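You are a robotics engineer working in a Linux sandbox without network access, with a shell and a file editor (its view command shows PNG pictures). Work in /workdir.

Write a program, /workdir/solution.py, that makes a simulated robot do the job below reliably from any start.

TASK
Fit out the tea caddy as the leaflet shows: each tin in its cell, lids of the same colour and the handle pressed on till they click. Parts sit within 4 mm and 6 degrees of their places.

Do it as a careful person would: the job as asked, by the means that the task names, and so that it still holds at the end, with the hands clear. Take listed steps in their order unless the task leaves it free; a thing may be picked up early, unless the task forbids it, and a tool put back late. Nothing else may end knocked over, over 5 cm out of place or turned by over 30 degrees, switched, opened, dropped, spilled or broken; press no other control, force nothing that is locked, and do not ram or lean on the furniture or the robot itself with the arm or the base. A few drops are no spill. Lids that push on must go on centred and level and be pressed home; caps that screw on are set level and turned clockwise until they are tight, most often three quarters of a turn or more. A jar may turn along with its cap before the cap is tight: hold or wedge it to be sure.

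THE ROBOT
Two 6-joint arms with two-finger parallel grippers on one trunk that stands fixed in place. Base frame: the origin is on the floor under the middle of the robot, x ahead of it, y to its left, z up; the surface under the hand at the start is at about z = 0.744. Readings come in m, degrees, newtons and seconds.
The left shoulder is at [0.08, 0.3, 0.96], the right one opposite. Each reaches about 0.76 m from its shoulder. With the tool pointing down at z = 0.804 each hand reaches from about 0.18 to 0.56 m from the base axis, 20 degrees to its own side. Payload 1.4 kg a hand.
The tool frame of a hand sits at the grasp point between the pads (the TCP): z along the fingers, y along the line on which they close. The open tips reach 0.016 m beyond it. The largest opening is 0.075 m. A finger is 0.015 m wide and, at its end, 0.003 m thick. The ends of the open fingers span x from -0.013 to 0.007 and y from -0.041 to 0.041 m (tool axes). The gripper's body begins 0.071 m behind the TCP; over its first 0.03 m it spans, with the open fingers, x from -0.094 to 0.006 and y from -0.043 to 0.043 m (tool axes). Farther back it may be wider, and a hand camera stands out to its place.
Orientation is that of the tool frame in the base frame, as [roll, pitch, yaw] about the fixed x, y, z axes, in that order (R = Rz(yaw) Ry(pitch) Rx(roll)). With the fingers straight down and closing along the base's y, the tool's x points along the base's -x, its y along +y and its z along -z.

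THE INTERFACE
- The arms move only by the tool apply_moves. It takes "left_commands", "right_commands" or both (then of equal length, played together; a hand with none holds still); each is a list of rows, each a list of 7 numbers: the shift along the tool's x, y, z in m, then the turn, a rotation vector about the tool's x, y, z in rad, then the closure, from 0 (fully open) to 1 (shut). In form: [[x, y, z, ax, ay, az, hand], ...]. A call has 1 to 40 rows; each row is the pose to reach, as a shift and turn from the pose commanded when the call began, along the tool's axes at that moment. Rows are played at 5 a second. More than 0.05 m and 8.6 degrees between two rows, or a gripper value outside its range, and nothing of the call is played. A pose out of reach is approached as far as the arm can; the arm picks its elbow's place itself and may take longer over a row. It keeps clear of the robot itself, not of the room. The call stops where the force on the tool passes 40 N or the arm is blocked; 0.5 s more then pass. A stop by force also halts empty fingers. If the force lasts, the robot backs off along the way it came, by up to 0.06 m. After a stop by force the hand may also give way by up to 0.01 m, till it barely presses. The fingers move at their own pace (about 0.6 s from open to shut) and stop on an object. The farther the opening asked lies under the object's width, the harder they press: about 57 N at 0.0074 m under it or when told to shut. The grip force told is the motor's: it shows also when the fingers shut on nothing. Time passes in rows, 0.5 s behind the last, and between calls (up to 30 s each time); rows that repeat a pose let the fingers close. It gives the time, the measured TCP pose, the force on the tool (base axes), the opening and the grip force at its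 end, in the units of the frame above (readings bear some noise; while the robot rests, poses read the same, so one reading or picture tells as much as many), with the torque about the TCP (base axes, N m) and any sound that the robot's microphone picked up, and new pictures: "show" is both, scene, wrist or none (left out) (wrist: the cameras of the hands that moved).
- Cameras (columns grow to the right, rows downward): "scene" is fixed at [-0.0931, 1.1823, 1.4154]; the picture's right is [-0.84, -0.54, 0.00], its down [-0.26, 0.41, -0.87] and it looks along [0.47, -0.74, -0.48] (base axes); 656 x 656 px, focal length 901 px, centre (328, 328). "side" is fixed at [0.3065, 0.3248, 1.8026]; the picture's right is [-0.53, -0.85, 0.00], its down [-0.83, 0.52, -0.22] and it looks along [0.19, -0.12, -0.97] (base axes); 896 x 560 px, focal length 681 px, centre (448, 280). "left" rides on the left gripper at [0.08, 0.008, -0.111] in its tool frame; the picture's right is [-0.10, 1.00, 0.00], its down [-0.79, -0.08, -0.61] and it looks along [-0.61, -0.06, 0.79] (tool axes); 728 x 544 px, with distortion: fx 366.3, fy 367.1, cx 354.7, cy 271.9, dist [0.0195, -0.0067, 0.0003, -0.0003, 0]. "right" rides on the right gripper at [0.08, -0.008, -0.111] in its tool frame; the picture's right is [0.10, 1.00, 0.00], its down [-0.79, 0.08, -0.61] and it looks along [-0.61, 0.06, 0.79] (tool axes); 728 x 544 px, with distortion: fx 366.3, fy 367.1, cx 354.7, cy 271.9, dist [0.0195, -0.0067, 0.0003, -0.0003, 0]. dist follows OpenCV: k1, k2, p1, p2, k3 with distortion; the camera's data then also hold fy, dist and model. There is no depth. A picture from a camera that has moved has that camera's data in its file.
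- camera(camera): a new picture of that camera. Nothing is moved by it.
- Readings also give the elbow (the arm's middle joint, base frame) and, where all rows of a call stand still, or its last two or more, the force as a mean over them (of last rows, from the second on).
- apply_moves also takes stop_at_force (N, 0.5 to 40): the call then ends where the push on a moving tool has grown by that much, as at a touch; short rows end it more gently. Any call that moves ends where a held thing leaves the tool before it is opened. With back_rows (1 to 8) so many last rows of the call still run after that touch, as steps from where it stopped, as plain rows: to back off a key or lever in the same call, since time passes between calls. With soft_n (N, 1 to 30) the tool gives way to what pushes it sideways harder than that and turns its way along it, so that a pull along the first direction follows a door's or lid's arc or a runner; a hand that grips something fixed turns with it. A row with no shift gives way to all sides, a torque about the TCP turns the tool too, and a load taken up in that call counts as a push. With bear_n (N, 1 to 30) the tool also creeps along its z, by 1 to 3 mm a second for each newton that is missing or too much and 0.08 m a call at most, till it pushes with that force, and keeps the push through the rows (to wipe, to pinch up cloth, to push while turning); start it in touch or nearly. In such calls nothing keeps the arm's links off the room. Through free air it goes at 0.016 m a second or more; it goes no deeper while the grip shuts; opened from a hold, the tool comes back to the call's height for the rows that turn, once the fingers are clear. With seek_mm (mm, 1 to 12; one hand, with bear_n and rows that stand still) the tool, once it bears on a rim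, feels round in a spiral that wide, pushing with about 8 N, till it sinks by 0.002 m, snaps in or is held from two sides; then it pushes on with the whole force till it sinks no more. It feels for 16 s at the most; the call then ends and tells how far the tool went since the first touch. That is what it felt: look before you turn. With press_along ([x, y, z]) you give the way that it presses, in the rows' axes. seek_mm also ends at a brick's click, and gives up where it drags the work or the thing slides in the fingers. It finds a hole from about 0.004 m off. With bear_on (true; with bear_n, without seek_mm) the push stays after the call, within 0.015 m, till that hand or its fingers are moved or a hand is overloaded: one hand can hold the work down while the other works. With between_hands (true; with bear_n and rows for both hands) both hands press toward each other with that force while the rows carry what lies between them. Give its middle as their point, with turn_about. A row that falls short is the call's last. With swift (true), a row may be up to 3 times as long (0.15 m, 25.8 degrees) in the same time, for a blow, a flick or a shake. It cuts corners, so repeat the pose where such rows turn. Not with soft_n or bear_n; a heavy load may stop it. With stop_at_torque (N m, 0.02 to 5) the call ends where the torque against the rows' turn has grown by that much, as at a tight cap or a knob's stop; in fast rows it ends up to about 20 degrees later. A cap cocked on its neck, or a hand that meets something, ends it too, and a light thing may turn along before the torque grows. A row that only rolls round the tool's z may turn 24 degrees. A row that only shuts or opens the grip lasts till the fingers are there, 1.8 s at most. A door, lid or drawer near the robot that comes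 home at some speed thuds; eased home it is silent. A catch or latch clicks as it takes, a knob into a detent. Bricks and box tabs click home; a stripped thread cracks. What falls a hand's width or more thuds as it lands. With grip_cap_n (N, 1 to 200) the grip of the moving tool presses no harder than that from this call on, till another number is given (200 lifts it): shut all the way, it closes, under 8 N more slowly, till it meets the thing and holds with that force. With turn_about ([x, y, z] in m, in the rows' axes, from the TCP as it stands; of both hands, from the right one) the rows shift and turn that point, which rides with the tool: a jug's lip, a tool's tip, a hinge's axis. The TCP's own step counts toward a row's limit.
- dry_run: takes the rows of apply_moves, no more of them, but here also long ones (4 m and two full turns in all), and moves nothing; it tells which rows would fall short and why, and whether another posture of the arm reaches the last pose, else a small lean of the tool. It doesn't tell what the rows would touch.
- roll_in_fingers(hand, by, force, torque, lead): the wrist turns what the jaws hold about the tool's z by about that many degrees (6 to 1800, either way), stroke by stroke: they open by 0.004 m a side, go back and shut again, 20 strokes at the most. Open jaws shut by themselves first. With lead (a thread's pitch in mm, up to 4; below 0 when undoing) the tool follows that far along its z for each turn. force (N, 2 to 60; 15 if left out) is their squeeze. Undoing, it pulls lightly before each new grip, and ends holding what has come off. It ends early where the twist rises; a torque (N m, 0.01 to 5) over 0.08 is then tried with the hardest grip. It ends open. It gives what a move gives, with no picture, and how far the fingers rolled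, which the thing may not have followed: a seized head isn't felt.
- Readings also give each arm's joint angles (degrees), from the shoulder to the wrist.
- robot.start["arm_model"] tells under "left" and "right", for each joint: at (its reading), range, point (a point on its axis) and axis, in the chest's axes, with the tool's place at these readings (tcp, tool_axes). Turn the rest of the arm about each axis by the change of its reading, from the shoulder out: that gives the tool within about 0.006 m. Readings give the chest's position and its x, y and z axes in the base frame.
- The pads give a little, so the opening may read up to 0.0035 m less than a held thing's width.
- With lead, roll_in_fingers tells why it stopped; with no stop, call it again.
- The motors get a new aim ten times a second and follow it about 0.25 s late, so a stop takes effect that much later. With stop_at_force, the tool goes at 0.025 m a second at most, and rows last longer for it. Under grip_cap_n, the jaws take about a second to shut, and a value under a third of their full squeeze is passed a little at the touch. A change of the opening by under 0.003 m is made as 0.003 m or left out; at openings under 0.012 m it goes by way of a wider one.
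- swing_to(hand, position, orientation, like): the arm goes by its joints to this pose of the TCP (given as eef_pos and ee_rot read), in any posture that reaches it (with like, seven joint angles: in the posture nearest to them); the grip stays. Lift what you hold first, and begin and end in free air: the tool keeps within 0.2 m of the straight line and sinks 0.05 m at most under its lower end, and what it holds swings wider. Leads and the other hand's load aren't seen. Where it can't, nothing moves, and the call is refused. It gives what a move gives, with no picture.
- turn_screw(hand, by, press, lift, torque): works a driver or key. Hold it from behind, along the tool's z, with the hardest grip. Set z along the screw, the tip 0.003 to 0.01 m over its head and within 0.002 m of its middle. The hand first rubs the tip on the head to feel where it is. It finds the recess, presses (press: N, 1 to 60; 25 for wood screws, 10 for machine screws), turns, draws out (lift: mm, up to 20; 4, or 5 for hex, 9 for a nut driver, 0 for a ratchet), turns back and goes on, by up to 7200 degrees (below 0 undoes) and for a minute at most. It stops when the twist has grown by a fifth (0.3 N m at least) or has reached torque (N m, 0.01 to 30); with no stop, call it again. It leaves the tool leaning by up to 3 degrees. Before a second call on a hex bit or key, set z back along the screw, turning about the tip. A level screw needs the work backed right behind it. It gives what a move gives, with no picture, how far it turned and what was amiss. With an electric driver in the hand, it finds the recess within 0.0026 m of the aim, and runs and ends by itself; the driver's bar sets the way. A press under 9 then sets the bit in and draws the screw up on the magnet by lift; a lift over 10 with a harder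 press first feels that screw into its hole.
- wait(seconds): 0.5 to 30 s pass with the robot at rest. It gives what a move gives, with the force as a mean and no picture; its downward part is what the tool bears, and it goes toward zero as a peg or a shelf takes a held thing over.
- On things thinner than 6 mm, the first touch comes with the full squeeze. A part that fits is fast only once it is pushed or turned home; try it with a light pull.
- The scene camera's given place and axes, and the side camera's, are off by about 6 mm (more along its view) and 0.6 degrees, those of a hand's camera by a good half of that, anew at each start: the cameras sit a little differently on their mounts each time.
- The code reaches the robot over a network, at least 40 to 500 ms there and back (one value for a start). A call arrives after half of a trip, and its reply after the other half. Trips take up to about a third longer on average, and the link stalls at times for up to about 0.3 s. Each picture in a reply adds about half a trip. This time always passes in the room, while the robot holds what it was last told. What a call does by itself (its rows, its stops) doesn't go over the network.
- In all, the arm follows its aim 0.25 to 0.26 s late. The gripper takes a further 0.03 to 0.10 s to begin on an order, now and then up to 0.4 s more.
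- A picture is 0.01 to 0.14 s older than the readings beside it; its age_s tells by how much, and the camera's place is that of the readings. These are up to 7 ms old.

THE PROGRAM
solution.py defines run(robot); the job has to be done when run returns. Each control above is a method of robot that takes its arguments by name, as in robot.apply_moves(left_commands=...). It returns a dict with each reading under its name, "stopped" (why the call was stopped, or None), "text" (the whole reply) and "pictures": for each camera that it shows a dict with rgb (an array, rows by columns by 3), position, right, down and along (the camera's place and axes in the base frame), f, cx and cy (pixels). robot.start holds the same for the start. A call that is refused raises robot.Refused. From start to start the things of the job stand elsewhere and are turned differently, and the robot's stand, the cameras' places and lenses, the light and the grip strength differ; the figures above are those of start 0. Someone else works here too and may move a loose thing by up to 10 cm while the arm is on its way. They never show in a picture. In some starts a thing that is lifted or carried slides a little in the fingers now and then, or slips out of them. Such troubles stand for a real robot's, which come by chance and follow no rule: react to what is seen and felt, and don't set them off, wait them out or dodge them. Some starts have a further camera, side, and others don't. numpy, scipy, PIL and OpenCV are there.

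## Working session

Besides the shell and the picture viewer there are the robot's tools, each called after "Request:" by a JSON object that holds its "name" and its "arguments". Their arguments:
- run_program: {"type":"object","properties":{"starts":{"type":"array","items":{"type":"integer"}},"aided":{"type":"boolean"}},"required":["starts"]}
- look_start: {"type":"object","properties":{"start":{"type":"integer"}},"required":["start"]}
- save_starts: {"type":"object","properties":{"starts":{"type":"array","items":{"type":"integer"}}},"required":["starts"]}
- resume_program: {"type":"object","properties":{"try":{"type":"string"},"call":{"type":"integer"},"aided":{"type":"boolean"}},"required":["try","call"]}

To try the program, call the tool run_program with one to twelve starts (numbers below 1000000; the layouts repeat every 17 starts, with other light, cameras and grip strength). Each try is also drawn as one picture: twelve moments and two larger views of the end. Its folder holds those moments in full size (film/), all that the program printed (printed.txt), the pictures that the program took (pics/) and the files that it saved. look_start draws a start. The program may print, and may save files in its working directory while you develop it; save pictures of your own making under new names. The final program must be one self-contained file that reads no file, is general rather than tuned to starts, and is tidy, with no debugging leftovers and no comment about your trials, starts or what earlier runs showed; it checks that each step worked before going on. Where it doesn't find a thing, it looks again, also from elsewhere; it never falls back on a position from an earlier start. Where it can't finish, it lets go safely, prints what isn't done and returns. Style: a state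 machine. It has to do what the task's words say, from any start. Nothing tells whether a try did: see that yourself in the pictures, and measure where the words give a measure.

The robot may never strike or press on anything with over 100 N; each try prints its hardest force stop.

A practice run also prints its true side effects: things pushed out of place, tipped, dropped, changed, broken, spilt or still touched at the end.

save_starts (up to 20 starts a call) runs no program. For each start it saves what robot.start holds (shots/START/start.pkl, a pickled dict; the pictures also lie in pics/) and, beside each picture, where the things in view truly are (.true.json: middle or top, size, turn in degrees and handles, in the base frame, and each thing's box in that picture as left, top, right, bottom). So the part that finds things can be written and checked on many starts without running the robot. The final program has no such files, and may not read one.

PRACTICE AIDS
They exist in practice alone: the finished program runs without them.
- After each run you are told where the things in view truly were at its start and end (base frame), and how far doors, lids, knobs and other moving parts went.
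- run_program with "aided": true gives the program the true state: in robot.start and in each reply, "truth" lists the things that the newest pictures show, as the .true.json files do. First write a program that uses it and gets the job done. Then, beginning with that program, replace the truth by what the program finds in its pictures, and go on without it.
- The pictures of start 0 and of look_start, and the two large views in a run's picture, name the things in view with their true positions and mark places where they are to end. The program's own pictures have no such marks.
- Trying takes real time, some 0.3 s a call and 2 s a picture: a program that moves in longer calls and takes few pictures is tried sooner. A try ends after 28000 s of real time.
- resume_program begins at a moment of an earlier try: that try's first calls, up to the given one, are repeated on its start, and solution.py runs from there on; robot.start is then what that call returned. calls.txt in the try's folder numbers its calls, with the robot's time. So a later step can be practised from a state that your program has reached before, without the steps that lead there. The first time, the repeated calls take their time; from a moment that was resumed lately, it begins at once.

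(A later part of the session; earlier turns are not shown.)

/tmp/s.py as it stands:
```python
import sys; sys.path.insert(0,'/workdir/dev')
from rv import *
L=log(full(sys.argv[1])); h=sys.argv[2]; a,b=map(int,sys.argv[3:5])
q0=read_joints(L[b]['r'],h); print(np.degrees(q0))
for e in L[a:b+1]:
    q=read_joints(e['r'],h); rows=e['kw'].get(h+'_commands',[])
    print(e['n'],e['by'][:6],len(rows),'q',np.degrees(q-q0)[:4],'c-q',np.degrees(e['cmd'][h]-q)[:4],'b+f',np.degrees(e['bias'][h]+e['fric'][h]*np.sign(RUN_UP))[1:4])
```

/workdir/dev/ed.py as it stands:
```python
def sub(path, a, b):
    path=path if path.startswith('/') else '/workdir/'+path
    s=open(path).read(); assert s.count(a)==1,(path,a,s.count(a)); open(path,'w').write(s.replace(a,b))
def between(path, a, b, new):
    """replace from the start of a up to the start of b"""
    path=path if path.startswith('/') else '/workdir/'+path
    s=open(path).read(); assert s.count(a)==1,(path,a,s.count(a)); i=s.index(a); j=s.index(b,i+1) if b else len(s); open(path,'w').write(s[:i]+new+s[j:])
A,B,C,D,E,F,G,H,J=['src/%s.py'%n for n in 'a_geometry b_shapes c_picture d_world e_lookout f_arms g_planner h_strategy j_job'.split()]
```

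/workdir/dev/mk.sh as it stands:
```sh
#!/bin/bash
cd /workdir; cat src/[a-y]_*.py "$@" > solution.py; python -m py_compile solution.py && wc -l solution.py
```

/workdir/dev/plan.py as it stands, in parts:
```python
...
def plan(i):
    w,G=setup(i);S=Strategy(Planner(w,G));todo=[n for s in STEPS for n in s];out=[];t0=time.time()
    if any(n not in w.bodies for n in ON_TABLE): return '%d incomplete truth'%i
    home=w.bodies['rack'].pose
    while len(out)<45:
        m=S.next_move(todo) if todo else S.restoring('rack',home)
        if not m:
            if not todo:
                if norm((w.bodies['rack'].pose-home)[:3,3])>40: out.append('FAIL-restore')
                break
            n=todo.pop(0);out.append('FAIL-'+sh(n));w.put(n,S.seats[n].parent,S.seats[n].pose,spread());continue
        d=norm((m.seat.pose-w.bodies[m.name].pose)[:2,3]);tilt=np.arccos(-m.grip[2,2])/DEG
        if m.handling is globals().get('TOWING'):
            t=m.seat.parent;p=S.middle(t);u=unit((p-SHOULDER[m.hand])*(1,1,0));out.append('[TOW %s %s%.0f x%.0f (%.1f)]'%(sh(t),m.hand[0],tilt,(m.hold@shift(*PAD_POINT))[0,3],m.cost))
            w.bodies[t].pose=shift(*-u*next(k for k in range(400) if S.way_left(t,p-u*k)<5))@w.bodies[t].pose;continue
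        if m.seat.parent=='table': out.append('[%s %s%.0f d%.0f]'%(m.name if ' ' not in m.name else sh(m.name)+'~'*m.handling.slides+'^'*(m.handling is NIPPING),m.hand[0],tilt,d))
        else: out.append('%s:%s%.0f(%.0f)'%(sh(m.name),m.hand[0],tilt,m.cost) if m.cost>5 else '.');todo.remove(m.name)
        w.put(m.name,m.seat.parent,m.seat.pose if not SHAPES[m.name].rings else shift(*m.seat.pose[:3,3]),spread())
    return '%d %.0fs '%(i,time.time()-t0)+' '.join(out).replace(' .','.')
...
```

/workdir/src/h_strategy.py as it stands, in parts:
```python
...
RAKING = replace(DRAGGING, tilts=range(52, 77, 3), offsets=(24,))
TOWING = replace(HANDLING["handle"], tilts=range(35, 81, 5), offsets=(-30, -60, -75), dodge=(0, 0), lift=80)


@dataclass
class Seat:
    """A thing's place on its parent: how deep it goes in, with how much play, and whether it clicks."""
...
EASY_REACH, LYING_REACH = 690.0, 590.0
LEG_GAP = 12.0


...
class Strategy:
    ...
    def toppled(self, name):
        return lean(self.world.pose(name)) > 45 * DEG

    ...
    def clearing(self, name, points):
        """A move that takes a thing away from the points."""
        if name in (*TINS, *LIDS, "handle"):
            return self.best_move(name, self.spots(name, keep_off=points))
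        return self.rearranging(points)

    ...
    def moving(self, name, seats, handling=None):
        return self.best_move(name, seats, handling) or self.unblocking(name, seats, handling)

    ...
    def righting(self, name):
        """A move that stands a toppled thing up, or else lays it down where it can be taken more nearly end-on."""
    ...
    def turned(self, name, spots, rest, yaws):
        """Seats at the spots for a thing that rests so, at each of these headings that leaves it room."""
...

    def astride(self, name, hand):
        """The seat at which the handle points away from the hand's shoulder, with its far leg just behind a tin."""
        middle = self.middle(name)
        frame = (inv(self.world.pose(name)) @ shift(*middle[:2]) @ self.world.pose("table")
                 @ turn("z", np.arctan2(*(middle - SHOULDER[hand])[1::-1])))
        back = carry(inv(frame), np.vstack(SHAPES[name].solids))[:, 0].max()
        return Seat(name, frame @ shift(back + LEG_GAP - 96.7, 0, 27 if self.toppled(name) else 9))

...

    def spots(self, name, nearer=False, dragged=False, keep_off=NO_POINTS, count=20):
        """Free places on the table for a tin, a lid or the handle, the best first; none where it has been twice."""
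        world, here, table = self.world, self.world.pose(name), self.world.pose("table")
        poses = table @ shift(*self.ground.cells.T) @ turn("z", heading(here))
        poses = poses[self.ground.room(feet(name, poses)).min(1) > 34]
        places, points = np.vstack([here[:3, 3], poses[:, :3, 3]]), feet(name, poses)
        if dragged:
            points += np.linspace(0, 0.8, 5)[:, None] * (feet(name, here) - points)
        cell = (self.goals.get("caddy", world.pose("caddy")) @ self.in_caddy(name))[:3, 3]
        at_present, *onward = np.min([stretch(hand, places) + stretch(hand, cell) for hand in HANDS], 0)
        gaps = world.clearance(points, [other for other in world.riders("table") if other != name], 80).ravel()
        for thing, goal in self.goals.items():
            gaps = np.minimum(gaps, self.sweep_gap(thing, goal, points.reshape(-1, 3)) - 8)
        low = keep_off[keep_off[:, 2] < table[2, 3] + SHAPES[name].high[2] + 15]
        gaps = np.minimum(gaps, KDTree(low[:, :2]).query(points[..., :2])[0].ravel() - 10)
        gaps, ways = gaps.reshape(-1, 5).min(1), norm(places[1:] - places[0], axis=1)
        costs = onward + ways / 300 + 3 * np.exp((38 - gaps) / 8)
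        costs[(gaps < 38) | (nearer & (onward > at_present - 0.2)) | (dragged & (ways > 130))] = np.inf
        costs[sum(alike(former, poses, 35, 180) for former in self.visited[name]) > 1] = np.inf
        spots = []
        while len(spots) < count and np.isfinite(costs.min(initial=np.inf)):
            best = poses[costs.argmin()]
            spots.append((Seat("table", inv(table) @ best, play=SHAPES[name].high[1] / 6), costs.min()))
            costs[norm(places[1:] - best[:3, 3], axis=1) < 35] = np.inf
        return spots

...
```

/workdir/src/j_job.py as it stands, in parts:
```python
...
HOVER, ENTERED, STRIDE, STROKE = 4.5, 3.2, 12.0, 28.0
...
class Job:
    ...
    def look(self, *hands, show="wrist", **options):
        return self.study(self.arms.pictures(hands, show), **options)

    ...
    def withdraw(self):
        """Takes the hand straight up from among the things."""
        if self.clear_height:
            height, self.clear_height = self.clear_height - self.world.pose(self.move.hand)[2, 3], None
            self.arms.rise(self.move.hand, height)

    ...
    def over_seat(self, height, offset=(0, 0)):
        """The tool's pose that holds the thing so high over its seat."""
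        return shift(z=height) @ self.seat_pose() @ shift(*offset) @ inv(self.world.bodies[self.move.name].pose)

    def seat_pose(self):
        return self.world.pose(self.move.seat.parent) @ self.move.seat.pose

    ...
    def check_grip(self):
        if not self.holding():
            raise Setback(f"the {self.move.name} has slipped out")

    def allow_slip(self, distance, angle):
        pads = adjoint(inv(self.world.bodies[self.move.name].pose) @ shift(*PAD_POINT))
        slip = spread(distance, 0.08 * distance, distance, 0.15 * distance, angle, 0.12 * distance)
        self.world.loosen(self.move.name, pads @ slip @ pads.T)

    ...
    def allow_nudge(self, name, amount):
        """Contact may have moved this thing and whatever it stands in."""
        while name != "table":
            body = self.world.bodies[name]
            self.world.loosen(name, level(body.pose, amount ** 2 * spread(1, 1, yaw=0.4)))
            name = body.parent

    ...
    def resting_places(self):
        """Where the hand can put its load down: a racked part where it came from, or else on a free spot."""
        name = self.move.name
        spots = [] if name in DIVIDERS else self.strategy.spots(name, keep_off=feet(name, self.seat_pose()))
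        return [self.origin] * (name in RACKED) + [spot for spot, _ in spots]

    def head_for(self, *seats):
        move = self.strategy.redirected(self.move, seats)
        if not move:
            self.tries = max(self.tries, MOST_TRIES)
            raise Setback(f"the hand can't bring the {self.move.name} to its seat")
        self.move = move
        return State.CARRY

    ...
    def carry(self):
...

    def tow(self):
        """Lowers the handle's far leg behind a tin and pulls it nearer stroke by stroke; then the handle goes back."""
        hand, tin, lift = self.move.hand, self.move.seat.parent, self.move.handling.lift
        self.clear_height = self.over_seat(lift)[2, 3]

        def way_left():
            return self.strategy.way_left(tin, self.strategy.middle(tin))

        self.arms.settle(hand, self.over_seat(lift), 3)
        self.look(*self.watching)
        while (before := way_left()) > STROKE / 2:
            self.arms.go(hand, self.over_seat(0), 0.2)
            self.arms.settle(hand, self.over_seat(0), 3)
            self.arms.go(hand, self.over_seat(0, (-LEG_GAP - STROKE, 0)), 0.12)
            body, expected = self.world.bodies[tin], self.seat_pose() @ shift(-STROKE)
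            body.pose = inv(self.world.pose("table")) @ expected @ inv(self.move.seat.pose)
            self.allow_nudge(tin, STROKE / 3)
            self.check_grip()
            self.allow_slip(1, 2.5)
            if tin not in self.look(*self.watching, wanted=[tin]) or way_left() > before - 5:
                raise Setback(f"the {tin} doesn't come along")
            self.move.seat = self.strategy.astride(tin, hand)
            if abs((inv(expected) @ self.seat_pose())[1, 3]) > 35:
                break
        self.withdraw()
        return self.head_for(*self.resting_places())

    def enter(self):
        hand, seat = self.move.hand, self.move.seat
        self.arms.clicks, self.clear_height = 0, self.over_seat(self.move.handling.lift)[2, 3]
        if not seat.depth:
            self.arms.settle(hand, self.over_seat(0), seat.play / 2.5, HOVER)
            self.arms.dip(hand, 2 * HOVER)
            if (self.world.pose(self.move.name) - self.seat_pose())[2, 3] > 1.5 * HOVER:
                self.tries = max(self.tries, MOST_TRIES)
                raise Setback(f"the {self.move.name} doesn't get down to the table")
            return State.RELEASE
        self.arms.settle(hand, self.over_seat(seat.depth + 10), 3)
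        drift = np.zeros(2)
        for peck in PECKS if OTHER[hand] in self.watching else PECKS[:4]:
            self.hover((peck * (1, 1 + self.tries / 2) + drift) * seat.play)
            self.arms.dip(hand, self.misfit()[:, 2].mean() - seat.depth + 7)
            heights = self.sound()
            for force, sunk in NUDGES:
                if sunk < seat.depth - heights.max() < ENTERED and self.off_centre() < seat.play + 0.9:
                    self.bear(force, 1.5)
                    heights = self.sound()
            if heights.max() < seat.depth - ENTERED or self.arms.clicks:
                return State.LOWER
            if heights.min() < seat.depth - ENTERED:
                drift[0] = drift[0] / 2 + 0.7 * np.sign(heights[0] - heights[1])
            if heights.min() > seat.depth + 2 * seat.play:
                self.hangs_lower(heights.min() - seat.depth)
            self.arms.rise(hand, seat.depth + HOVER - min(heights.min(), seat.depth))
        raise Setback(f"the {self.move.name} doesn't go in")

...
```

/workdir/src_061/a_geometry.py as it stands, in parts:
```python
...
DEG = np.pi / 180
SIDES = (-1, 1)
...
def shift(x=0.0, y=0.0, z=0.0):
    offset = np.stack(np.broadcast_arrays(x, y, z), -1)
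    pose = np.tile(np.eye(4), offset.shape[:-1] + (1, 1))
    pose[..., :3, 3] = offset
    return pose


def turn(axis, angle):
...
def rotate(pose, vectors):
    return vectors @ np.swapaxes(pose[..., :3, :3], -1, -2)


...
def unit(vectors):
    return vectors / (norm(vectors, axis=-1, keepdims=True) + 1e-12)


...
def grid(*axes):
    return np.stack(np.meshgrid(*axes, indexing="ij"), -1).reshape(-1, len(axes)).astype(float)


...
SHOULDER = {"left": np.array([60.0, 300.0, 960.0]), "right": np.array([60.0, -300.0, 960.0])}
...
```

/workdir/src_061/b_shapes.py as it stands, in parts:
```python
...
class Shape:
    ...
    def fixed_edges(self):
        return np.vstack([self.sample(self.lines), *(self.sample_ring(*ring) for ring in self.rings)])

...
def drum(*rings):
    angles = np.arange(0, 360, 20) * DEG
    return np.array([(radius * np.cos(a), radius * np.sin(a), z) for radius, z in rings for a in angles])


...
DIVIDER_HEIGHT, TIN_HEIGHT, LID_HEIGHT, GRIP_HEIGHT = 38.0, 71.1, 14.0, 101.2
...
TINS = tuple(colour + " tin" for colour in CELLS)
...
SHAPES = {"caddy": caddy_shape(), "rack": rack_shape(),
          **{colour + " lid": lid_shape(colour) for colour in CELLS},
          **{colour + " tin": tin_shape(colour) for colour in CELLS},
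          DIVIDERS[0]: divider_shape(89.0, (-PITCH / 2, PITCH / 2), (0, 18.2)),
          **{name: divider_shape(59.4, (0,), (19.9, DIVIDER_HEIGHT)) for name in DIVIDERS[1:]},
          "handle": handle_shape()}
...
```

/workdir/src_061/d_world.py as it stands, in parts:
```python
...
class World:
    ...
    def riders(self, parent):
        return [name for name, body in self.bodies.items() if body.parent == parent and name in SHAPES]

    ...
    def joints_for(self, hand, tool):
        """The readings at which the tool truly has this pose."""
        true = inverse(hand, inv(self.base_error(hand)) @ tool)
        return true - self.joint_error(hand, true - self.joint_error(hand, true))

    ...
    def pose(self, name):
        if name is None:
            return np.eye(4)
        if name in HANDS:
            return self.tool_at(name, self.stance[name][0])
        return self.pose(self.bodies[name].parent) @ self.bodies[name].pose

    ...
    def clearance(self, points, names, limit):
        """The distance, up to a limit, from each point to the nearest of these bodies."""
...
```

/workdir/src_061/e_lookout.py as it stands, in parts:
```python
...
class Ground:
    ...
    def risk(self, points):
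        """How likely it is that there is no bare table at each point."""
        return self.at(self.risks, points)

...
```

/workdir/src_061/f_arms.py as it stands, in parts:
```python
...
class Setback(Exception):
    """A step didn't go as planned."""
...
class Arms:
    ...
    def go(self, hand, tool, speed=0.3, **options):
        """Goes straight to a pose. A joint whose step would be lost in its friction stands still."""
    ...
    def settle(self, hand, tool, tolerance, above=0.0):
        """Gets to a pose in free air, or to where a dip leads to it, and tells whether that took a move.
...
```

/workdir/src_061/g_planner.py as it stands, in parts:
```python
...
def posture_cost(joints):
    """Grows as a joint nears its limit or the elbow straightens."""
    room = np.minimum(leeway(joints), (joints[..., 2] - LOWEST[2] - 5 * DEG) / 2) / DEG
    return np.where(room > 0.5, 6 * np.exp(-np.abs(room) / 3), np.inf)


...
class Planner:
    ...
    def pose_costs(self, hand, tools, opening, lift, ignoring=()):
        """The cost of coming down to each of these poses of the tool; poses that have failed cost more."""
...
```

```bash
cd /workdir; cp -r src src_063; cd dev; export OMP_NUM_THREADS=1; python - <<'EOF'
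from ed import *
sub(H,'''dodge=(0, 0), lift=80)
''','''dodge=(0, 0), lift=80)
SWEEPING = replace(TOWING, tilts=range(62, 71, 4), offsets=(-92,), lift=28, backing=45)
''')
sub(H,'''LEG_GAP = 12.0
''','''FAR_FOOT, LEG_GAP, DRIFT = shift(96.7), 12.0, 75.0
STROKE_ANGLES = (0, 30, 40, 50, 58, 65, 71, 76, 82)
''')
between(H,'''    def astride(self''','''    def spots(self''','''    def astride(self, name, hand, angle=0):
        """The seat at which the handle points away from the hand's shoulder, with its far foot just behind a tin.

        With the foot at an angle round the tin, in degrees, the handle is laid over, so that it reaches farthest.
        """
        middle, side = self.middle(name), np.sign(angle)
        frame = (inv(self.world.pose(name)) @ shift(*middle[:2]) @ self.world.pose("table")
                 @ turn("z", np.arctan2(*(middle - SHOULDER[hand])[1::-1])))
        back = carry(inv(frame), np.vstack(SHAPES[name].solids))[:, 0].max() + LEG_GAP
        foot = shift(back * np.cos(angle * DEG), back * np.sin(angle * DEG), 27 if side or self.toppled(name) else 9)
        laid = turn("z", side * 28 * DEG) @ turn("y", -abs(side) * 3 * DEG) @ turn("x", -side * 60 * DEG)
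        return Seat(name, frame @ foot @ laid @ inv(FAR_FOOT))

    def next_stroke(self, move):
        """The seat most nearly behind the tin that the hand can bring the handle to as it holds it."""
        tin, hold = self.world.pose(move.seat.parent), inv(self.world.bodies[move.name].pose)
        side = -round((tin @ move.seat.pose)[2, 1])
        seats = (self.astride(move.seat.parent, move.hand, side * angle) for angle in STROKE_ANGLES)
        return next((seat for seat in seats
                     if np.isfinite(posture_cost(self.world.joints_for(move.hand, tin @ seat.pose @ hold)))), None)

    def lane(self, name, hand, side):
        """The points that a towed tin and the handle pass; strokes from one side make the tin drift to the other."""
        middle = self.middle(name)
        behind, beside = (self.world.pose(name) @ self.astride(name, hand, angle).pose for angle in (0, 90 * side))
        tin = (*middle[:2], self.world.pose("table")[2, 3]) + drum((25 + 15 * abs(side), 9))
        drift = rotate(behind, -DRIFT * np.array([abs(side), side, 0]))
        swept = np.vstack([tin, carry(beside, SHAPES["handle"].fixed_edges[::9, :3])])
        pulled = np.vstack([tin, carry(behind, grid((-111, -97), (-8, 8), [0]))])
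        pulls = drift + np.outer(range(0, 300, 10), unit((SHOULDER[hand] - middle - drift) * (1, 1, 0)))
        return np.vstack([swept + share * drift for share in np.linspace(0, 1, 6 * abs(side))]
                         + [pulled + pull for pull in pulls if self.way_left(name, middle + pull) > 0])

    def towing(self, name, hand):
        """A move that sets the handle astride a tin beyond all reach, or one that prepares for that.

        The lane for the pull is cleared, and the handle is stood where the towing hand can take it.
        """
        world, table, way = self.world, self.world.pose("table"), self.way_left(name, self.middle(name))
        if way < 40 or "handle" not in self.todo or len(self.visited["handle"]) > 8:
            return None

        def grip_costs(pose, ignoring):
            tools = pose @ handling.grips
            return self.planner.pose_costs(hand, tools, handling.opening, handling.lift, ignoring).min(0)

        safer_side = min(SIDES, key=lambda side: self.ground.risk(self.lane(name, hand, side)).mean())
        for handling, side in ((TOWING, 0), (SWEEPING, safer_side)):
            giving = grip_costs(world.pose(name) @ self.astride(name, hand, side * STROKE_ANGLES[-1]).pose, SHAPES)
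            if np.isfinite(giving).any():
                break
        else:
            return None
        if self.toppled("handle"):
            return self.righting("handle")
        lane = self.lane(name, hand, side)
        for other in world.riders("table"):
            if other not in (name, "handle") and world.clearance(lane, [other], 20).min() < 8:
                nearer_tin = other in TINS and self.way_left(other, self.middle(other)) < way
                return self.clearing(other, lane) or nearer_tin and self.towing(other, hand)
        move = self.moving("handle", [(self.astride(name, hand, side * 110), 0)], handling)
        if move:
            return move
        stands = self.turned("handle", self.spots(name, count=90), np.eye(4), range(0, 180, 15))
        stands = [(stand, cost + (grip_costs(table @ stand.pose, ["handle"]) + giving).min()) for stand, cost in stands]
        stands.sort(key=lambda stand: stand[1])
        passing = replace(self.handling("handle"), tilts=range(0, 61, 3), lift=22, backing=45)
        return self.moving("handle", stands, passing)

''')
between(J,'''    def tow(self):''','''    def enter(self):''','''    def tow(self):
        """Sets the handle's far foot behind a tin and pulls it nearer stroke by stroke; then the handle goes back."""
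        hand, tin, strategy = self.move.hand, self.move.seat.parent, self.strategy
        self.clear_height = self.world.pose("table")[2, 3] + GRIP_HEIGHT + TOWING.lift
        self.arms.settle(hand, self.over_seat(self.move.handling.lift), 3)
        self.look(*self.watching)
        while strategy.way_left(tin, strategy.middle(tin)) > STROKE / 2 and (seat := strategy.next_stroke(self.move)):
            self.move.seat, middle = seat, strategy.middle(tin)
            pull = unit((middle - (self.seat_pose() @ FAR_FOOT)[:3, 3]) * (1, 1, 0))
            self.arms.go(hand, self.over_seat(0), 0.2)
            self.arms.settle(hand, self.over_seat(0), 3)
            self.arms.go(hand, shift(*(LEG_GAP + STROKE) * pull) @ self.over_seat(0), 0.12)
            self.world.bodies[tin].pose = shift(*STROKE * pull) @ self.world.bodies[tin].pose
            self.allow_nudge(tin, STROKE / 3)
            self.check_grip()
            self.allow_slip(1, 2.5)
            if tin not in self.look(*self.watching, wanted=[tin]) or (strategy.middle(tin) - middle) @ pull < 5:
                raise Setback(f"the {tin} doesn't come along")
            if abs(np.cross(strategy.middle(tin) - middle, pull)[2]) > 35:
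                break
        self.withdraw()
        return self.head_for(*self.resting_places())

''')
EOF
time python plan.py 35 52 18 165
```

```text
35 29s [bT l2 d127] [gL l6 d226] [rL l24 d164] [yL l1 d244] [caddy r50 d221].... [handle r18 d328] [TOW yT l55 x-30 (3.2)]. FAIL-gT. pT:r68(8) [pL l39 d164] [TOW oT l65 x-60 (5.4)]........
52 33s [bT r2 d225] [gL r1 d182] [rL l24 d135] [caddy r30 d224].... [handle r15 d579] [TOW oT l70 x-30 (4.5)] [TOW yT l65 x-30 (4.1)]. [oT l56 d189] h:l62(6) FAIL-gT........ pL:l39(7)
18 25s [gL r1 d106] [caddy l40 d80]..... [pL l6 d77] [handle r42 d495] [TOW gT l70 x-75 (6.2)]........ [bL~ r52 d68] bL:l49(5) [handle l15 d99]..
165 24s [gL l24 d361] [yL l1 d128] [caddy l30 d171] [bL r34 d241] [oL r39 d172] [rack r45 d210]........ [handle r42 d680] [TOW bT l60 x-75 (5.1)]..... [oL~ l52 d120]. [handle r50 d117] bL:r34(6). [rack r45 d200]
real	0m57.808s
user	1m47.166s
sys	0m2.830s
```

```bash
cd /workdir/dev; export OMP_NUM_THREADS=1; python - <<'EOF'
from ed import *
sub(J,'GRIP_HEIGHT + TOWING.lift','GRIP_HEIGHT + TIN_HEIGHT + 25')
sub('dev/plan.py',"m.handling is globals().get('TOWING')","m.name=='handle' and m.seat.parent in TINS")
EOF
cat tail.py; python plan.py 52 86; cd ..; dev/mk.sh dev/tail.py && python dev/fake.py 33 | tail -2
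```

```text
# ================================================================ dev only
import pickle as _pk, time as _tm, traceback as _tb, sys as _sys, builtins as _bi
np.set_printoptions(precision=1, suppress=True, linewidth=200)
_LOG = []; _N = [0]; _TXT = []; _J = []; _T = [0]
def say(*a):
    _TXT.append('[%d %.0f] ' % (_N[0], _T[0]) + ' '.join(('%.2f' % x) if isinstance(x, float) else str(x) for x in a))
def print(*a):
    say('PRINT', *a)
    if 'Not done' in a[0] or 'fitted out' in a[0]: _bi.print(a[0][:60], '| moves', _J[0].moves, 'setbacks', _J[0].setbacks)
class _Spy:
    def __init__(s, r): s._r = r; s.start = r.start; s.Refused = r.Refused; s._rec('start', {}, r.start)
    def _rec(s, f, kw, rep):
        rep = dict(rep); rep['pictures'] = {c: {k: v for k, v in d.items() if k != 'rgb'} for c, d in (rep.get('pictures') or {}).items()}
        _T[0] = rep.get('time_s', _T[0])
        _LOG.append(dict(n=_N[0], f=f, kw=kw, r=rep, by=_sys._getframe(4).f_code.co_name if f != 'start' else ''))
    def __getattr__(s, f):
        def call(*a, **kw):
            _snap()
            if _N[0] > 1500: raise RuntimeError('too many calls')
            _N[0] += 1; rep = getattr(s._r, f)(*a, **kw); s._rec(f, kw, rep)
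            snd = [l for l in rep['text'].split('\n') if l and ('out of reach' in l or not l.startswith(('time_s', 'left', 'right', 'chest', 'truth', 'stops so'))) and 'png' not in l and 'icture' not in l]
            if rep.get('stopped') or snd: say('REPLY', rep.get('stopped'), str(snd)[:300])
            if _N[0] % 10 == 0: _dump(_N[0] % 200 == 0)
            return rep
        return call
def _state(w):
    return dict(bodies={n: (b.parent, b.pose) for n, b in w.bodies.items()}, spans=dict(w.spans), values=deepcopy(w.values), cov=w.covariance.astype(np.float64), stance=dict(w.stance), slack=deepcopy(w.slack))
def _snap():
    if _J:
        j = _J[0]; w = j.world
        _LOG[-1].update(cmd=dict(j.arms.command), poses={n: w.pose(n) for n in [*w.bodies, *HANDS]}, parents={n: b.parent for n, b in w.bodies.items()}, bias=deepcopy(j.arms.bias), fric=deepcopy(j.arms.extra_friction))
def _dump(full=True):
    if full: _pk.dump(_LOG, open('log.pkl', 'wb'))
    open('log.txt', 'w').write('\n'.join(_TXT) + '\n')
def _wrap(cls, name, before=None, after=None):
    f = getattr(cls, name)
    def g(s, *a, **k):
        if before: before(s, *a, **k)
        r = f(s, *a, **k)
        if after: after(s, r, *a, **k)
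        return r
    setattr(cls, name, g)
def _short(n): return ''.join(x[:2] if i == 0 else x[0].upper() for i, x in enumerate(n.split()))
def _mis(j):
    m = j.move
    if not m or m.name not in j.world.bodies: return ''
    r = inv(j.seat_pose()) @ j.world.pose(m.name)
    return '%s lean %s' % (j.misfit()[:1 if SHAPES[m.name].rings else 2].ravel(), r[:2, 2] / DEG) if norm(r[:3, 3]) < 70 else ''
def _chosen(j, r):
    m = j.move
    if r is State.REACH:
        g = j.seat_pose() @ m.handling.grips[0, 0]
        say('== MOVE', m.name, m.hand, '->', m.seat.parent, 'cost %.1f tilt %.0f' % (m.cost, np.arccos(-m.grip[2, 2]) / DEG), 'from', j.world.pose(m.name)[:2, 3].round(), 'to', j.seat_pose()[:2, 3].round())
def _pre(j, pics, *a, **k): _LOG[-1]['world'] = _state(j.world)
_wrap(Job, 'choose', after=_chosen)
_wrap(Job, 'study', _pre, lambda j, r, p, *a, **k: say('  look', ''.join(x.camera[0] for x in p), ' '.join(_short(n) for n in SHAPES if n in r and (not j.move or n in (j.move.name, j.move.seat.parent, 'caddy', 'rack'))), len(r), _mis(j)))
_wrap(Job, 'survey', after=lambda j, r: _pk.dump((j.ground.views, j.ground.votes), open('map.pkl', 'wb')))
for _s in State:
    if _s.value not in ('choose', 'done'): _wrap(Job, _s.value, lambda j, s=_s: say(s.name))
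def _err(A, hand, tool):
    _LOG[-1]['goal'] = tool; return A.slopes(hand) @ (A.world.joints_for(hand, tool) - A.joints(hand))
_S = [0]
_wrap(Arms, 'go', after=lambda A, r, hand, tool, *a, **k: say('  go', _err(A, hand, tool), _mis(_J[0])))
_wrap(Arms, 'settle', lambda *a, **k: _S.__setitem__(0, _N[0]), lambda A, r, hand, tool, *a, **k: say('  settle', _N[0] - _S[0], a[0], _err(A, hand, tool)))
_wrap(Arms, 'dip', after=lambda A, r, hand, d: say('  dip', _mis(_J[0])))
_wrap(Arms, 'push', after=lambda A, r, hand, p, *F, **k: say('  push', np.array(F[-1]), 'felt', A.reply[hand + '_contact_force'], _mis(_J[0])))
_wrap(Arms, 'work_fingers', after=lambda A, r, hand, o: say('  fingers', o, A.opening(hand), A.reply.get(hand + '_grasp_force')))
def main(job): job.run()
def run(robot):
    job = Job(_Spy(robot)); _J.append(job)
    try: main(job)
    except Exception: say(_tb.format_exc()); _bi.print(_tb.format_exc()[-300:])
    finally: _snap(); _dump()
52 28s [bT r2 d225] [gL r1 d182] [rL l24 d135] [caddy r30 d224].... [handle r15 d579] [TOW oT l70 x-30 (4.5)] [TOW yT l65 x-30 (4.1)]. [oT l56 d189] [TOW gT l62 x-92 (5.8)]...........
86 28s [bT r4 d225] [gL r1 d182] [rL l24 d135] [caddy r30 d224].... [handle r15 d579] [TOW oT l70 x-30 (4.5)] [TOW yT l65 x-30 (4.1)]. [oT l56 d189] [TOW gT l62 x-92 (5.8)]...........
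2608 solution.py
[277 586] == MOVE handle right -> table cost 2.1 tilt 6 from [ 546. -242.] to [350.  60.]
[369 786] PRINT The caddy is fitted out.
```

Request:
{"name": "run_program", "arguments": {"starts": [52,86,222,182,183,184,185,186], "aided": true}}

```text
start 52: the program ran to its end; ended at 1847 s after 775 calls; force stops 0; side effects: none; picture: runs/064_start52/film.png
truly, at the start (base frame, m): tea caddy middle [0.624, -0.119, 0.766], turned -126.0 degrees; long divider middle [0.496, -0.373, 0.768], turned -108.0 degrees; short divider middle [0.42, -0.348, 0.768], turned -108.0 degrees; short divider middle [0.458, -0.36, 0.768], turned -108.0 degrees; green tea tin middle [0.976, 0.004, 0.78], turned 106.0 degrees; red tea tin middle [0.651, 0.247, 0.78], turned 86.0 degrees; yellow tea tin middle [0.761, 0.006, 0.78], turned 14.0 degrees; blue tea tin middle [0.466, -0.037, 0.78], turned -119.0 degrees; orange tea tin middle [0.851, 0.113, 0.78], turned -164.0 degrees; purple tea tin middle [0.703, -0.215, 0.78], turned -7.0 degrees; green tin lid middle [0.462, -0.133, 0.751], turned 126.0 degrees; red tin lid middle [0.554, 0.006, 0.751], turned -21.0 degrees; yellow tin lid middle [0.363, -0.16, 0.751], turned -28.0 degrees; blue tin lid middle [0.286, -0.345, 0.751], turned -175.0 degrees; orange tin lid middle [0.302, -0.248, 0.751], turned -74.0 degrees; purple tin lid middle [0.647, 0.113, 0.751], turned 112.0 degrees
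truly, at the end (base frame, m): tea caddy middle [0.443, -0.064, 0.766], turned -138.0 degrees; long divider middle [0.443, -0.063, 0.769], turned -138.0 degrees; short divider middle [0.421, -0.083, 0.769], turned 132.0 degrees; short divider middle [0.464, -0.044, 0.769], turned -48.0 degrees; green tea tin middle [0.507, -0.047, 0.786], turned 84.0 degrees; red tea tin middle [0.46, -0.085, 0.786], turned 58.0 degrees; yellow tea tin middle [0.416, -0.125, 0.786], turned 47.0 degrees; blue tea tin middle [0.464, -0.002, 0.786], turned 114.0 degrees; orange tea tin middle [0.421, -0.042, 0.786], turned 127.0 degrees; purple tea tin middle [0.38, -0.079, 0.786], turned 26.0 degrees; green tin lid middle [0.507, -0.047, 0.819], turned -102.0 degrees; red tin lid middle [0.46, -0.085, 0.819], turned -68.0 degrees; yellow tin lid middle [0.416, -0.125, 0.819], turned -67.0 degrees; blue tin lid middle [0.464, -0.002, 0.819], turned -174.0 degrees; orange tin lid middle [0.421, -0.042, 0.819], turned -1.0 degrees; purple tin lid middle [0.38, -0.079, 0.819], turned 35.0 degrees
The caddy is fitted out. | moves 28 setbacks 0

start 86: the program ran to its end; ended at 1916 s after 778 calls; force stops 0; side effects: none; picture: runs/064_start86/film.png
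truly, at the start (base frame, m): tea caddy middle [0.624, -0.119, 0.77], turned -126.0 degrees; long divider middle [0.496, -0.373, 0.772], turned -108.0 degrees; short divider middle [0.42, -0.348, 0.772], turned -108.0 degrees; short divider middle [0.458, -0.36, 0.772], turned -108.0 degrees; green tea tin middle [0.976, 0.004, 0.784], turned 106.0 degrees; red tea tin middle [0.651, 0.247, 0.784], turned 86.0 degrees; yellow tea tin middle [0.761, 0.006, 0.784], turned 14.0 degrees; blue tea tin middle [0.466, -0.037, 0.784], turned -119.0 degrees; orange tea tin middle [0.851, 0.113, 0.784], turned -164.0 degrees; purple tea tin middle [0.703, -0.215, 0.784], turned -7.0 degrees; green tin lid middle [0.462, -0.133, 0.755], turned 126.0 degrees; red tin lid middle [0.554, 0.006, 0.755], turned -21.0 degrees; yellow tin lid middle [0.363, -0.16, 0.755], turned -28.0 degrees; blue tin lid middle [0.286, -0.345, 0.755], turned -175.0 degrees; orange tin lid middle [0.302, -0.248, 0.755], turned -74.0 degrees; purple tin lid middle [0.647, 0.113, 0.755], turned 112.0 degrees
truly, at the end (base frame, m): tea caddy middle [0.426, -0.042, 0.77], turned -124.0 degrees; long divider middle [0.426, -0.042, 0.773], turned -124.0 degrees; short divider middle [0.409, -0.066, 0.773], turned 146.0 degrees; short divider middle [0.442, -0.017, 0.773], turned -34.0 degrees; green tea tin middle [0.481, -0.008, 0.79], turned 66.0 degrees; red tea tin middle [0.449, -0.056, 0.79], turned 72.0 degrees; yellow tea tin middle [0.415, -0.108, 0.79], turned 66.0 degrees; blue tea tin middle [0.432, 0.024, 0.79], turned -84.0 degrees; orange tea tin middle [0.399, -0.026, 0.79], turned 145.0 degrees; purple tea tin middle [0.368, -0.072, 0.79], turned -11.0 degrees; green tin lid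 middle [0.481, -0.008, 0.823], turned 62.0 degrees; red tin lid middle [0.449, -0.056, 0.823], turned -97.0 degrees; yellow tin lid middle [0.415, -0.108, 0.823], turned -72.0 degrees; blue tin lid middle [0.432, 0.024, 0.823], turned -19.0 degrees; orange tin lid middle [0.399, -0.026, 0.823], turned 14.0 degrees; purple tin lid middle [0.368, -0.072, 0.823], turned 48.0 degrees
The caddy is fitted out. | moves 28 setbacks 1

start 222: the program ran to its end; ended at 2174 s after 775 calls; force stops 0; side effects: none; picture: runs/064_start222/film.png
truly, at the start (base frame, m): tea caddy middle [0.624, -0.119, 0.768], turned -126.0 degrees; long divider middle [0.496, -0.373, 0.77], turned -108.0 degrees; short divider middle [0.42, -0.348, 0.77], turned -108.0 degrees; short divider middle [0.458, -0.36, 0.77], turned -108.0 degrees; green tea tin middle [0.976, 0.004, 0.781], turned 106.0 degrees; red tea tin middle [0.651, 0.247, 0.781], turned 86.0 degrees; yellow tea tin middle [0.761, 0.006, 0.781], turned 14.0 degrees; blue tea tin middle [0.466, -0.037, 0.781], turned -119.0 degrees; orange tea tin middle [0.851, 0.113, 0.781], turned -164.0 degrees; purple tea tin middle [0.703, -0.215, 0.781], turned -7.0 degrees; green tin lid middle [0.462, -0.133, 0.753], turned 126.0 degrees; red tin lid middle [0.554, 0.006, 0.753], turned -21.0 degrees; yellow tin lid middle [0.363, -0.16, 0.753], turned -28.0 degrees; blue tin lid middle [0.286, -0.345, 0.753], turned -175.0 degrees; orange tin lid middle [0.302, -0.248, 0.753], turned -74.0 degrees; purple tin lid middle [0.647, 0.113, 0.753], turned 112.0 degrees
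truly, at the end (base frame, m): tea caddy middle [0.422, -0.045, 0.768], turned -123.0 degrees; long divider middle [0.422, -0.044, 0.771], turned -123.0 degrees; short divider middle [0.406, -0.069, 0.771], turned 147.0 degrees; short divider middle [0.438, -0.02, 0.771], turned -33.0 degrees; green tea tin middle [0.476, -0.012, 0.787], turned 78.0 degrees; red tea tin middle [0.444, -0.06, 0.787], turned 73.0 degrees; yellow tea tin middle [0.414, -0.112, 0.787], turned 79.0 degrees; blue tea tin middle [0.427, 0.021, 0.787], turned -93.0 degrees; orange tea tin middle [0.396, -0.03, 0.787], turned -169.0 degrees; purple tea tin middle [0.365, -0.076, 0.787], turned -2.0 degrees; green tin lid middle [0.476, -0.012, 0.821], turned -157.0 degrees; red tin lid middle [0.444, -0.06, 0.821], turned -124.0 degrees; yellow tin lid middle [0.414, -0.112, 0.821], turned -49.0 degrees; blue tin lid middle [0.427, 0.021, 0.821], turned -28.0 degrees; orange tin lid middle [0.396, -0.03, 0.821], turned 13.0 degrees; purple tin lid middle [0.365, -0.076, 0.821], turned 50.0 degrees
Not done: handle | moves 32 setbacks 0

start 182: the program ran to its end; ended at 1246 s after 547 calls; force stops 0; side effects: none; picture: runs/064_start182/film.png
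truly, at the start (base frame, m): tea caddy middle [0.536, 0.145, 0.764], turned -81.0 degrees; long divider middle [0.663, -0.119, 0.766], turned -65.0 degrees; short divider middle [0.59, -0.153, 0.766], turned -65.0 degrees; short divider middle [0.627, -0.136, 0.766], turned -65.0 degrees; green tea tin middle [0.435, 0.392, 0.777], turned -107.0 degrees; red tea tin middle [0.522, 0.357, 0.777], turned 16.0 degrees; yellow tea tin middle [0.451, 0.311, 0.777], turned 161.0 degrees; blue tea tin middle [0.692, 0.19, 0.777], turned -87.0 degrees; orange tea tin middle [0.352, 0.333, 0.777], turned 62.0 degrees; purple tea tin middle [0.626, 0.325, 0.777], turned 166.0 degrees; green tin lid middle [0.418, 0.054, 0.749], turned 116.0 degrees; red tin lid middle [0.327, 0.232, 0.749], turned -133.0 degrees; yellow tin lid middle [0.386, 0.146, 0.749], turned -61.0 degrees; blue tin lid middle [0.442, -0.215, 0.749], turned -12.0 degrees; orange tin lid middle [0.484, -0.068, 0.749], turned -163.0 degrees; purple tin lid middle [0.386, -0.09, 0.749], turned 180.0 degrees
truly, at the end (base frame, m): tea caddy middle [0.523, 0.15, 0.764], turned -81.0 degrees; long divider middle [0.523, 0.15, 0.767], turned -81.0 degrees; short divider middle [0.528, 0.121, 0.767], turned 9.0 degrees; short divider middle [0.518, 0.179, 0.767], turned 9.0 degrees; green tea tin middle [0.541, 0.215, 0.783], turned -107.0 degrees; red tea tin middle [0.55, 0.156, 0.783], turned 5.0 degrees; yellow tea tin middle [0.56, 0.098, 0.783], turned 131.0 degrees; blue tea tin middle [0.485, 0.205, 0.783], turned -97.0 degrees; orange tea tin middle [0.492, 0.147, 0.783], turned 43.0 degrees; purple tea tin middle [0.501, 0.089, 0.783], turned 145.0 degrees; green tin lid middle [0.541, 0.215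, 0.817], turned 66.0 degrees; red tin lid middle [0.55, 0.156, 0.817], turned -84.0 degrees; yellow tin lid middle [0.56, 0.098, 0.817], turned -62.0 degrees; blue tin lid middle [0.485, 0.205, 0.817], turned -144.0 degrees; orange tin lid middle [0.492, 0.147, 0.817], turned -133.0 degrees; purple tin lid middle [0.501, 0.089, 0.817], turned -161.0 degrees
The caddy is fitted out. | moves 21 setbacks 0

start 183: the program ran to its end; ended at 1601 s after 665 calls; force stops 0; side effects: none; picture: runs/064_start183/film.png
truly, at the start (base frame, m): tea caddy middle [0.518, 0.064, 0.761], turned -81.0 degrees; long divider middle [0.665, -0.228, 0.763], turned -80.0 degrees; short divider middle [0.586, -0.241, 0.763], turned -80.0 degrees; short divider middle [0.625, -0.235, 0.763], turned -80.0 degrees; green tea tin middle [0.342, 0.371, 0.774], turned 126.0 degrees; red tea tin middle [0.623, 0.452, 0.774], turned 149.0 degrees; yellow tea tin middle [0.555, 0.253, 0.774], turned -113.0 degrees; blue tea tin middle [0.423, 0.265, 0.774], turned -40.0 degrees; orange tea tin middle [0.541, 0.417, 0.774], turned 160.0 degrees; purple tea tin middle [0.673, 0.189, 0.774], turned 11.0 degrees; green tin lid middle [0.369, -0.033, 0.746], turned -88.0 degrees; red tin lid middle [0.379, 0.078, 0.746], turned 144.0 degrees; yellow tin lid middle [0.497, -0.255, 0.746], turned -70.0 degrees; blue tin lid middle [0.396, -0.111, 0.746], turned -172.0 degrees; orange tin lid middle [0.798, -0.206, 0.746], turned 178.0 degrees; purple tin lid middle [0.336, 0.227, 0.746], turned -127.0 degrees
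truly, at the end (base frame, m): tea caddy middle [0.471, 0.021, 0.761], turned -92.0 degrees; long divider middle [0.471, 0.021, 0.764], turned 88.0 degrees; short divider middle [0.472, 0.05, 0.764], turned -2.0 degrees; short divider middle [0.47, -0.009, 0.764], turned -2.0 degrees; green tea tin middle [0.501, 0.08, 0.78], turned -166.0 degrees; red tea tin middle [0.499, 0.022, 0.78], turned 66.0 degrees; yellow tea tin middle [0.496, -0.038, 0.78], turned -156.0 degrees; blue tea tin middle [0.442, 0.081, 0.78], turned -23.0 degrees; orange tea tin middle [0.441, 0.024, 0.78], turned -82.0 degrees; purple tea tin middle [0.438, -0.035, 0.78], turned 59.0 degrees; green tin lid middle [0.501, 0.08, 0.814], turned 129.0 degrees; red tin lid middle [0.499, 0.022, 0.814], turned 101.0 degrees; yellow tin lid middle [0.496, -0.038, 0.814], turned -111.0 degrees; blue tin lid middle [0.442, 0.081, 0.814], turned -125.0 degrees; orange tin lid middle [0.729, -0.124, 0.746], turned -110.0 degrees; purple tin lid middle [0.438, -0.035, 0.814], turned -148.0 degrees
Not done: orange lid | moves 24 setbacks 0

start 184: the program ran to its end; ended at 2300 s after 949 calls; force stops 0; side effects: caddy tin blue on the floor; picture: runs/064_start184/film.png
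truly, at the start (base frame, m): tea caddy middle [0.725, 0.168, 0.765], turned -111.0 degrees; long divider middle [0.564, -0.251, 0.767], turned -123.0 degrees; short divider middle [0.497, -0.208, 0.767], turned -123.0 degrees; short divider middle [0.531, -0.23, 0.767], turned -123.0 degrees; green tea tin middle [0.443, 0.258, 0.778], turned 3.0 degrees; red tea tin middle [0.588, 0.374, 0.778], turned 49.0 degrees; yellow tea tin middle [0.473, 0.334, 0.778], turned -110.0 degrees; blue tea tin middle [0.598, 0.205, 0.778], turned 143.0 degrees; orange tea tin middle [0.736, 0.361, 0.778], turned 58.0 degrees; purple tea tin middle [0.527, 0.083, 0.778], turned 169.0 degrees; green tin lid middle [0.378, -0.247, 0.75], turned -159.0 degrees; red tin lid middle [0.434, 0.09, 0.75], turned 77.0 degrees; yellow tin lid middle [0.382, -0.03, 0.75], turned 7.0 degrees; blue tin lid middle [0.544, -0.047, 0.75], turned -38.0 degrees; orange tin lid middle [0.718, -0.256, 0.75], turned -121.0 degrees; purple tin lid middle [0.399, -0.157, 0.75], turned -134.0 degrees
truly, at the end (base frame, m): tea caddy middle [0.518, 0.321, 0.765], turned -96.0 degrees; long divider middle [0.518, 0.32, 0.768], turned -96.0 degrees; short divider middle [0.515, 0.291, 0.768], turned 174.0 degrees; short divider middle [0.521, 0.35, 0.768], turned 174.0 degrees; green tea tin middle [0.551, 0.379, 0.784], turned -179.0 degrees; red tea tin middle [0.545, 0.32, 0.784], turned -15.0 degrees; yellow tea tin middle [0.541, 0.259, 0.784], turned -177.0 degrees; blue tea tin middle [0.416, 0.149, 0.028], turned -47.0 degrees; orange tea tin middle [0.488, 0.321, 0.784], turned 31.0 degrees; purple tea tin middle [0.482, 0.263, 0.784], turned 74.0 degrees; green tin lid middle [0.551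, 0.379, 0.818], turned -146.0 degrees; red tin lid middle [0.545, 0.32, 0.818], turned 42.0 degrees; yellow tin lid middle [0.541, 0.259, 0.818], turned 49.0 degrees; blue tin lid middle [0.358, -0.102, 0.75], turned 22.0 degrees; orange tin lid middle [0.488, 0.321, 0.818], turned 3.0 degrees; purple tin lid middle [0.482, 0.263, 0.818], turned -98.0 degrees
Not done: blue tin, blue lid, handle | moves 43 setbacks 1

start 185: the program ran to its end; ended at 1526 s after 571 calls; force stops 0; side effects: none; picture: runs/064_start185/film.png
truly, at the start (base frame, m): tea caddy middle [0.629, -0.157, 0.759], turned 149.0 degrees; long divider middle [0.443, -0.432, 0.761], turned -127.0 degrees; short divider middle [0.379, -0.385, 0.761], turned -127.0 degrees; short divider middle [0.411, -0.409, 0.761], turned -127.0 degrees; green tea tin middle [0.818, -0.041, 0.773], turned 50.0 degrees; red tea tin middle [0.643, -0.006, 0.773], turned -146.0 degrees; yellow tea tin middle [0.693, 0.063, 0.773], turned 74.0 degrees; blue tea tin middle [0.504, -0.049, 0.773], turned 25.0 degrees; orange tea tin middle [0.456, 0.056, 0.773], turned 27.0 degrees; purple tea tin middle [0.594, 0.111, 0.773], turned 26.0 degrees; green tin lid middle [0.473, -0.217, 0.744], turned -129.0 degrees; red tin lid middle [0.512, 0.136, 0.744], turned 159.0 degrees; yellow tin lid middle [0.241, -0.42, 0.744], turned 57.0 degrees; blue tin lid middle [0.578, -0.431, 0.744], turned -24.0 degrees; orange tin lid middle [0.236, -0.308, 0.744], turned 44.0 degrees; purple tin lid middle [0.341, -0.238, 0.744], turned 99.0 degrees
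truly, at the end (base frame, m): tea caddy middle [0.427, -0.08, 0.759], turned 148.0 degrees; long divider middle [0.426, -0.08, 0.762], turned 148.0 degrees; short divider middle [0.451, -0.095, 0.762], turned -122.0 degrees; short divider middle [0.401, -0.064, 0.762], turned -122.0 degrees; green tea tin middle [0.461, -0.138, 0.779], turned 117.0 degrees; red tea tin middle [0.41, -0.102, 0.779], turned -129.0 degrees; yellow tea tin middle [0.359, -0.075, 0.779], turned 63.0 degrees; blue tea tin middle [0.49, -0.085, 0.779], turned 131.0 degrees; orange tea tin middle [0.439, -0.055, 0.779], turned -16.0 degrees; purple tea tin middle [0.391, -0.023, 0.779], turned -26.0 degrees; green tin lid middle [0.461, -0.138, 0.813], turned -151.0 degrees; red tin lid middle [0.41, -0.102, 0.813], turned 96.0 degrees; yellow tin lid middle [0.359, -0.075, 0.813], turned -135.0 degrees; blue tin lid middle [0.49, -0.085, 0.813], turned -146.0 degrees; orange tin lid middle [0.439, -0.055, 0.813], turned -128.0 degrees; purple tin lid middle [0.391, -0.023, 0.813], turned -134.0 degrees
The caddy is fitted out. | moves 21 setbacks 0

start 186: the program ran to its end; ended at 1218 s after 485 calls; force stops 0; side effects: none; picture: runs/064_start186/film.png
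truly, at the start (base frame, m): tea caddy middle [0.529, 0.007, 0.754], turned 89.0 degrees; long divider middle [0.507, -0.235, 0.756], turned -100.0 degrees; short divider middle [0.429, -0.221, 0.756], turned -100.0 degrees; short divider middle [0.468, -0.228, 0.756], turned -100.0 degrees; green tea tin middle [0.632, 0.293, 0.768], turned -26.0 degrees; red tea tin middle [0.442, 0.346, 0.768], turned 94.0 degrees; yellow tea tin middle [0.459, 0.265, 0.768], turned -13.0 degrees; blue tea tin middle [0.758, 0.318, 0.768], turned -97.0 degrees; orange tea tin middle [0.659, 0.008, 0.768], turned -160.0 degrees; purple tea tin middle [0.718, 0.12, 0.768], turned -73.0 degrees; green tin lid middle [0.367, -0.124, 0.739], turned 75.0 degrees; red tin lid middle [0.466, 0.177, 0.739], turned 157.0 degrees; yellow tin lid middle [0.665, -0.11, 0.739], turned 134.0 degrees; blue tin lid middle [0.317, -0.224, 0.739], turned 169.0 degrees; orange tin lid middle [0.389, -0.385, 0.739], turned -58.0 degrees; purple tin lid middle [0.409, 0.094, 0.739], turned 13.0 degrees
truly, at the end (base frame, m): tea caddy middle [0.514, 0.003, 0.754], turned 89.0 degrees; long divider middle [0.514, 0.003, 0.757], turned -91.0 degrees; short divider middle [0.513, -0.026, 0.757], turned 179.0 degrees; short divider middle [0.514, 0.033, 0.757], turned 179.0 degrees; green tea tin middle [0.542, 0.064, 0.774], turned -46.0 degrees; red tea tin middle [0.541, 0.005, 0.774], turned 32.0 degrees; yellow tea tin middle [0.54, -0.055, 0.774], turned -78.0 degrees; blue tea tin middle [0.483, 0.064, 0.774], turned -139.0 degrees; orange tea tin middle [0.482, 0.005, 0.774], turned -63.0 degrees; purple tea tin middle [0.482, -0.053, 0.774], turned -35.0 degrees; green tin lid middle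 [0.542, 0.064, 0.807], turned 95.0 degrees; red tin lid middle [0.541, 0.005, 0.807], turned 136.0 degrees; yellow tin lid middle [0.54, -0.055, 0.807], turned 114.0 degrees; blue tin lid middle [0.483, 0.064, 0.807], turned 118.0 degrees; orange tin lid middle [0.482, 0.005, 0.807], turned 61.0 degrees; purple tin lid middle [0.482, -0.053, 0.807], turned -27.0 degrees
The caddy is fitted out. | moves 17 setbacks 0
```

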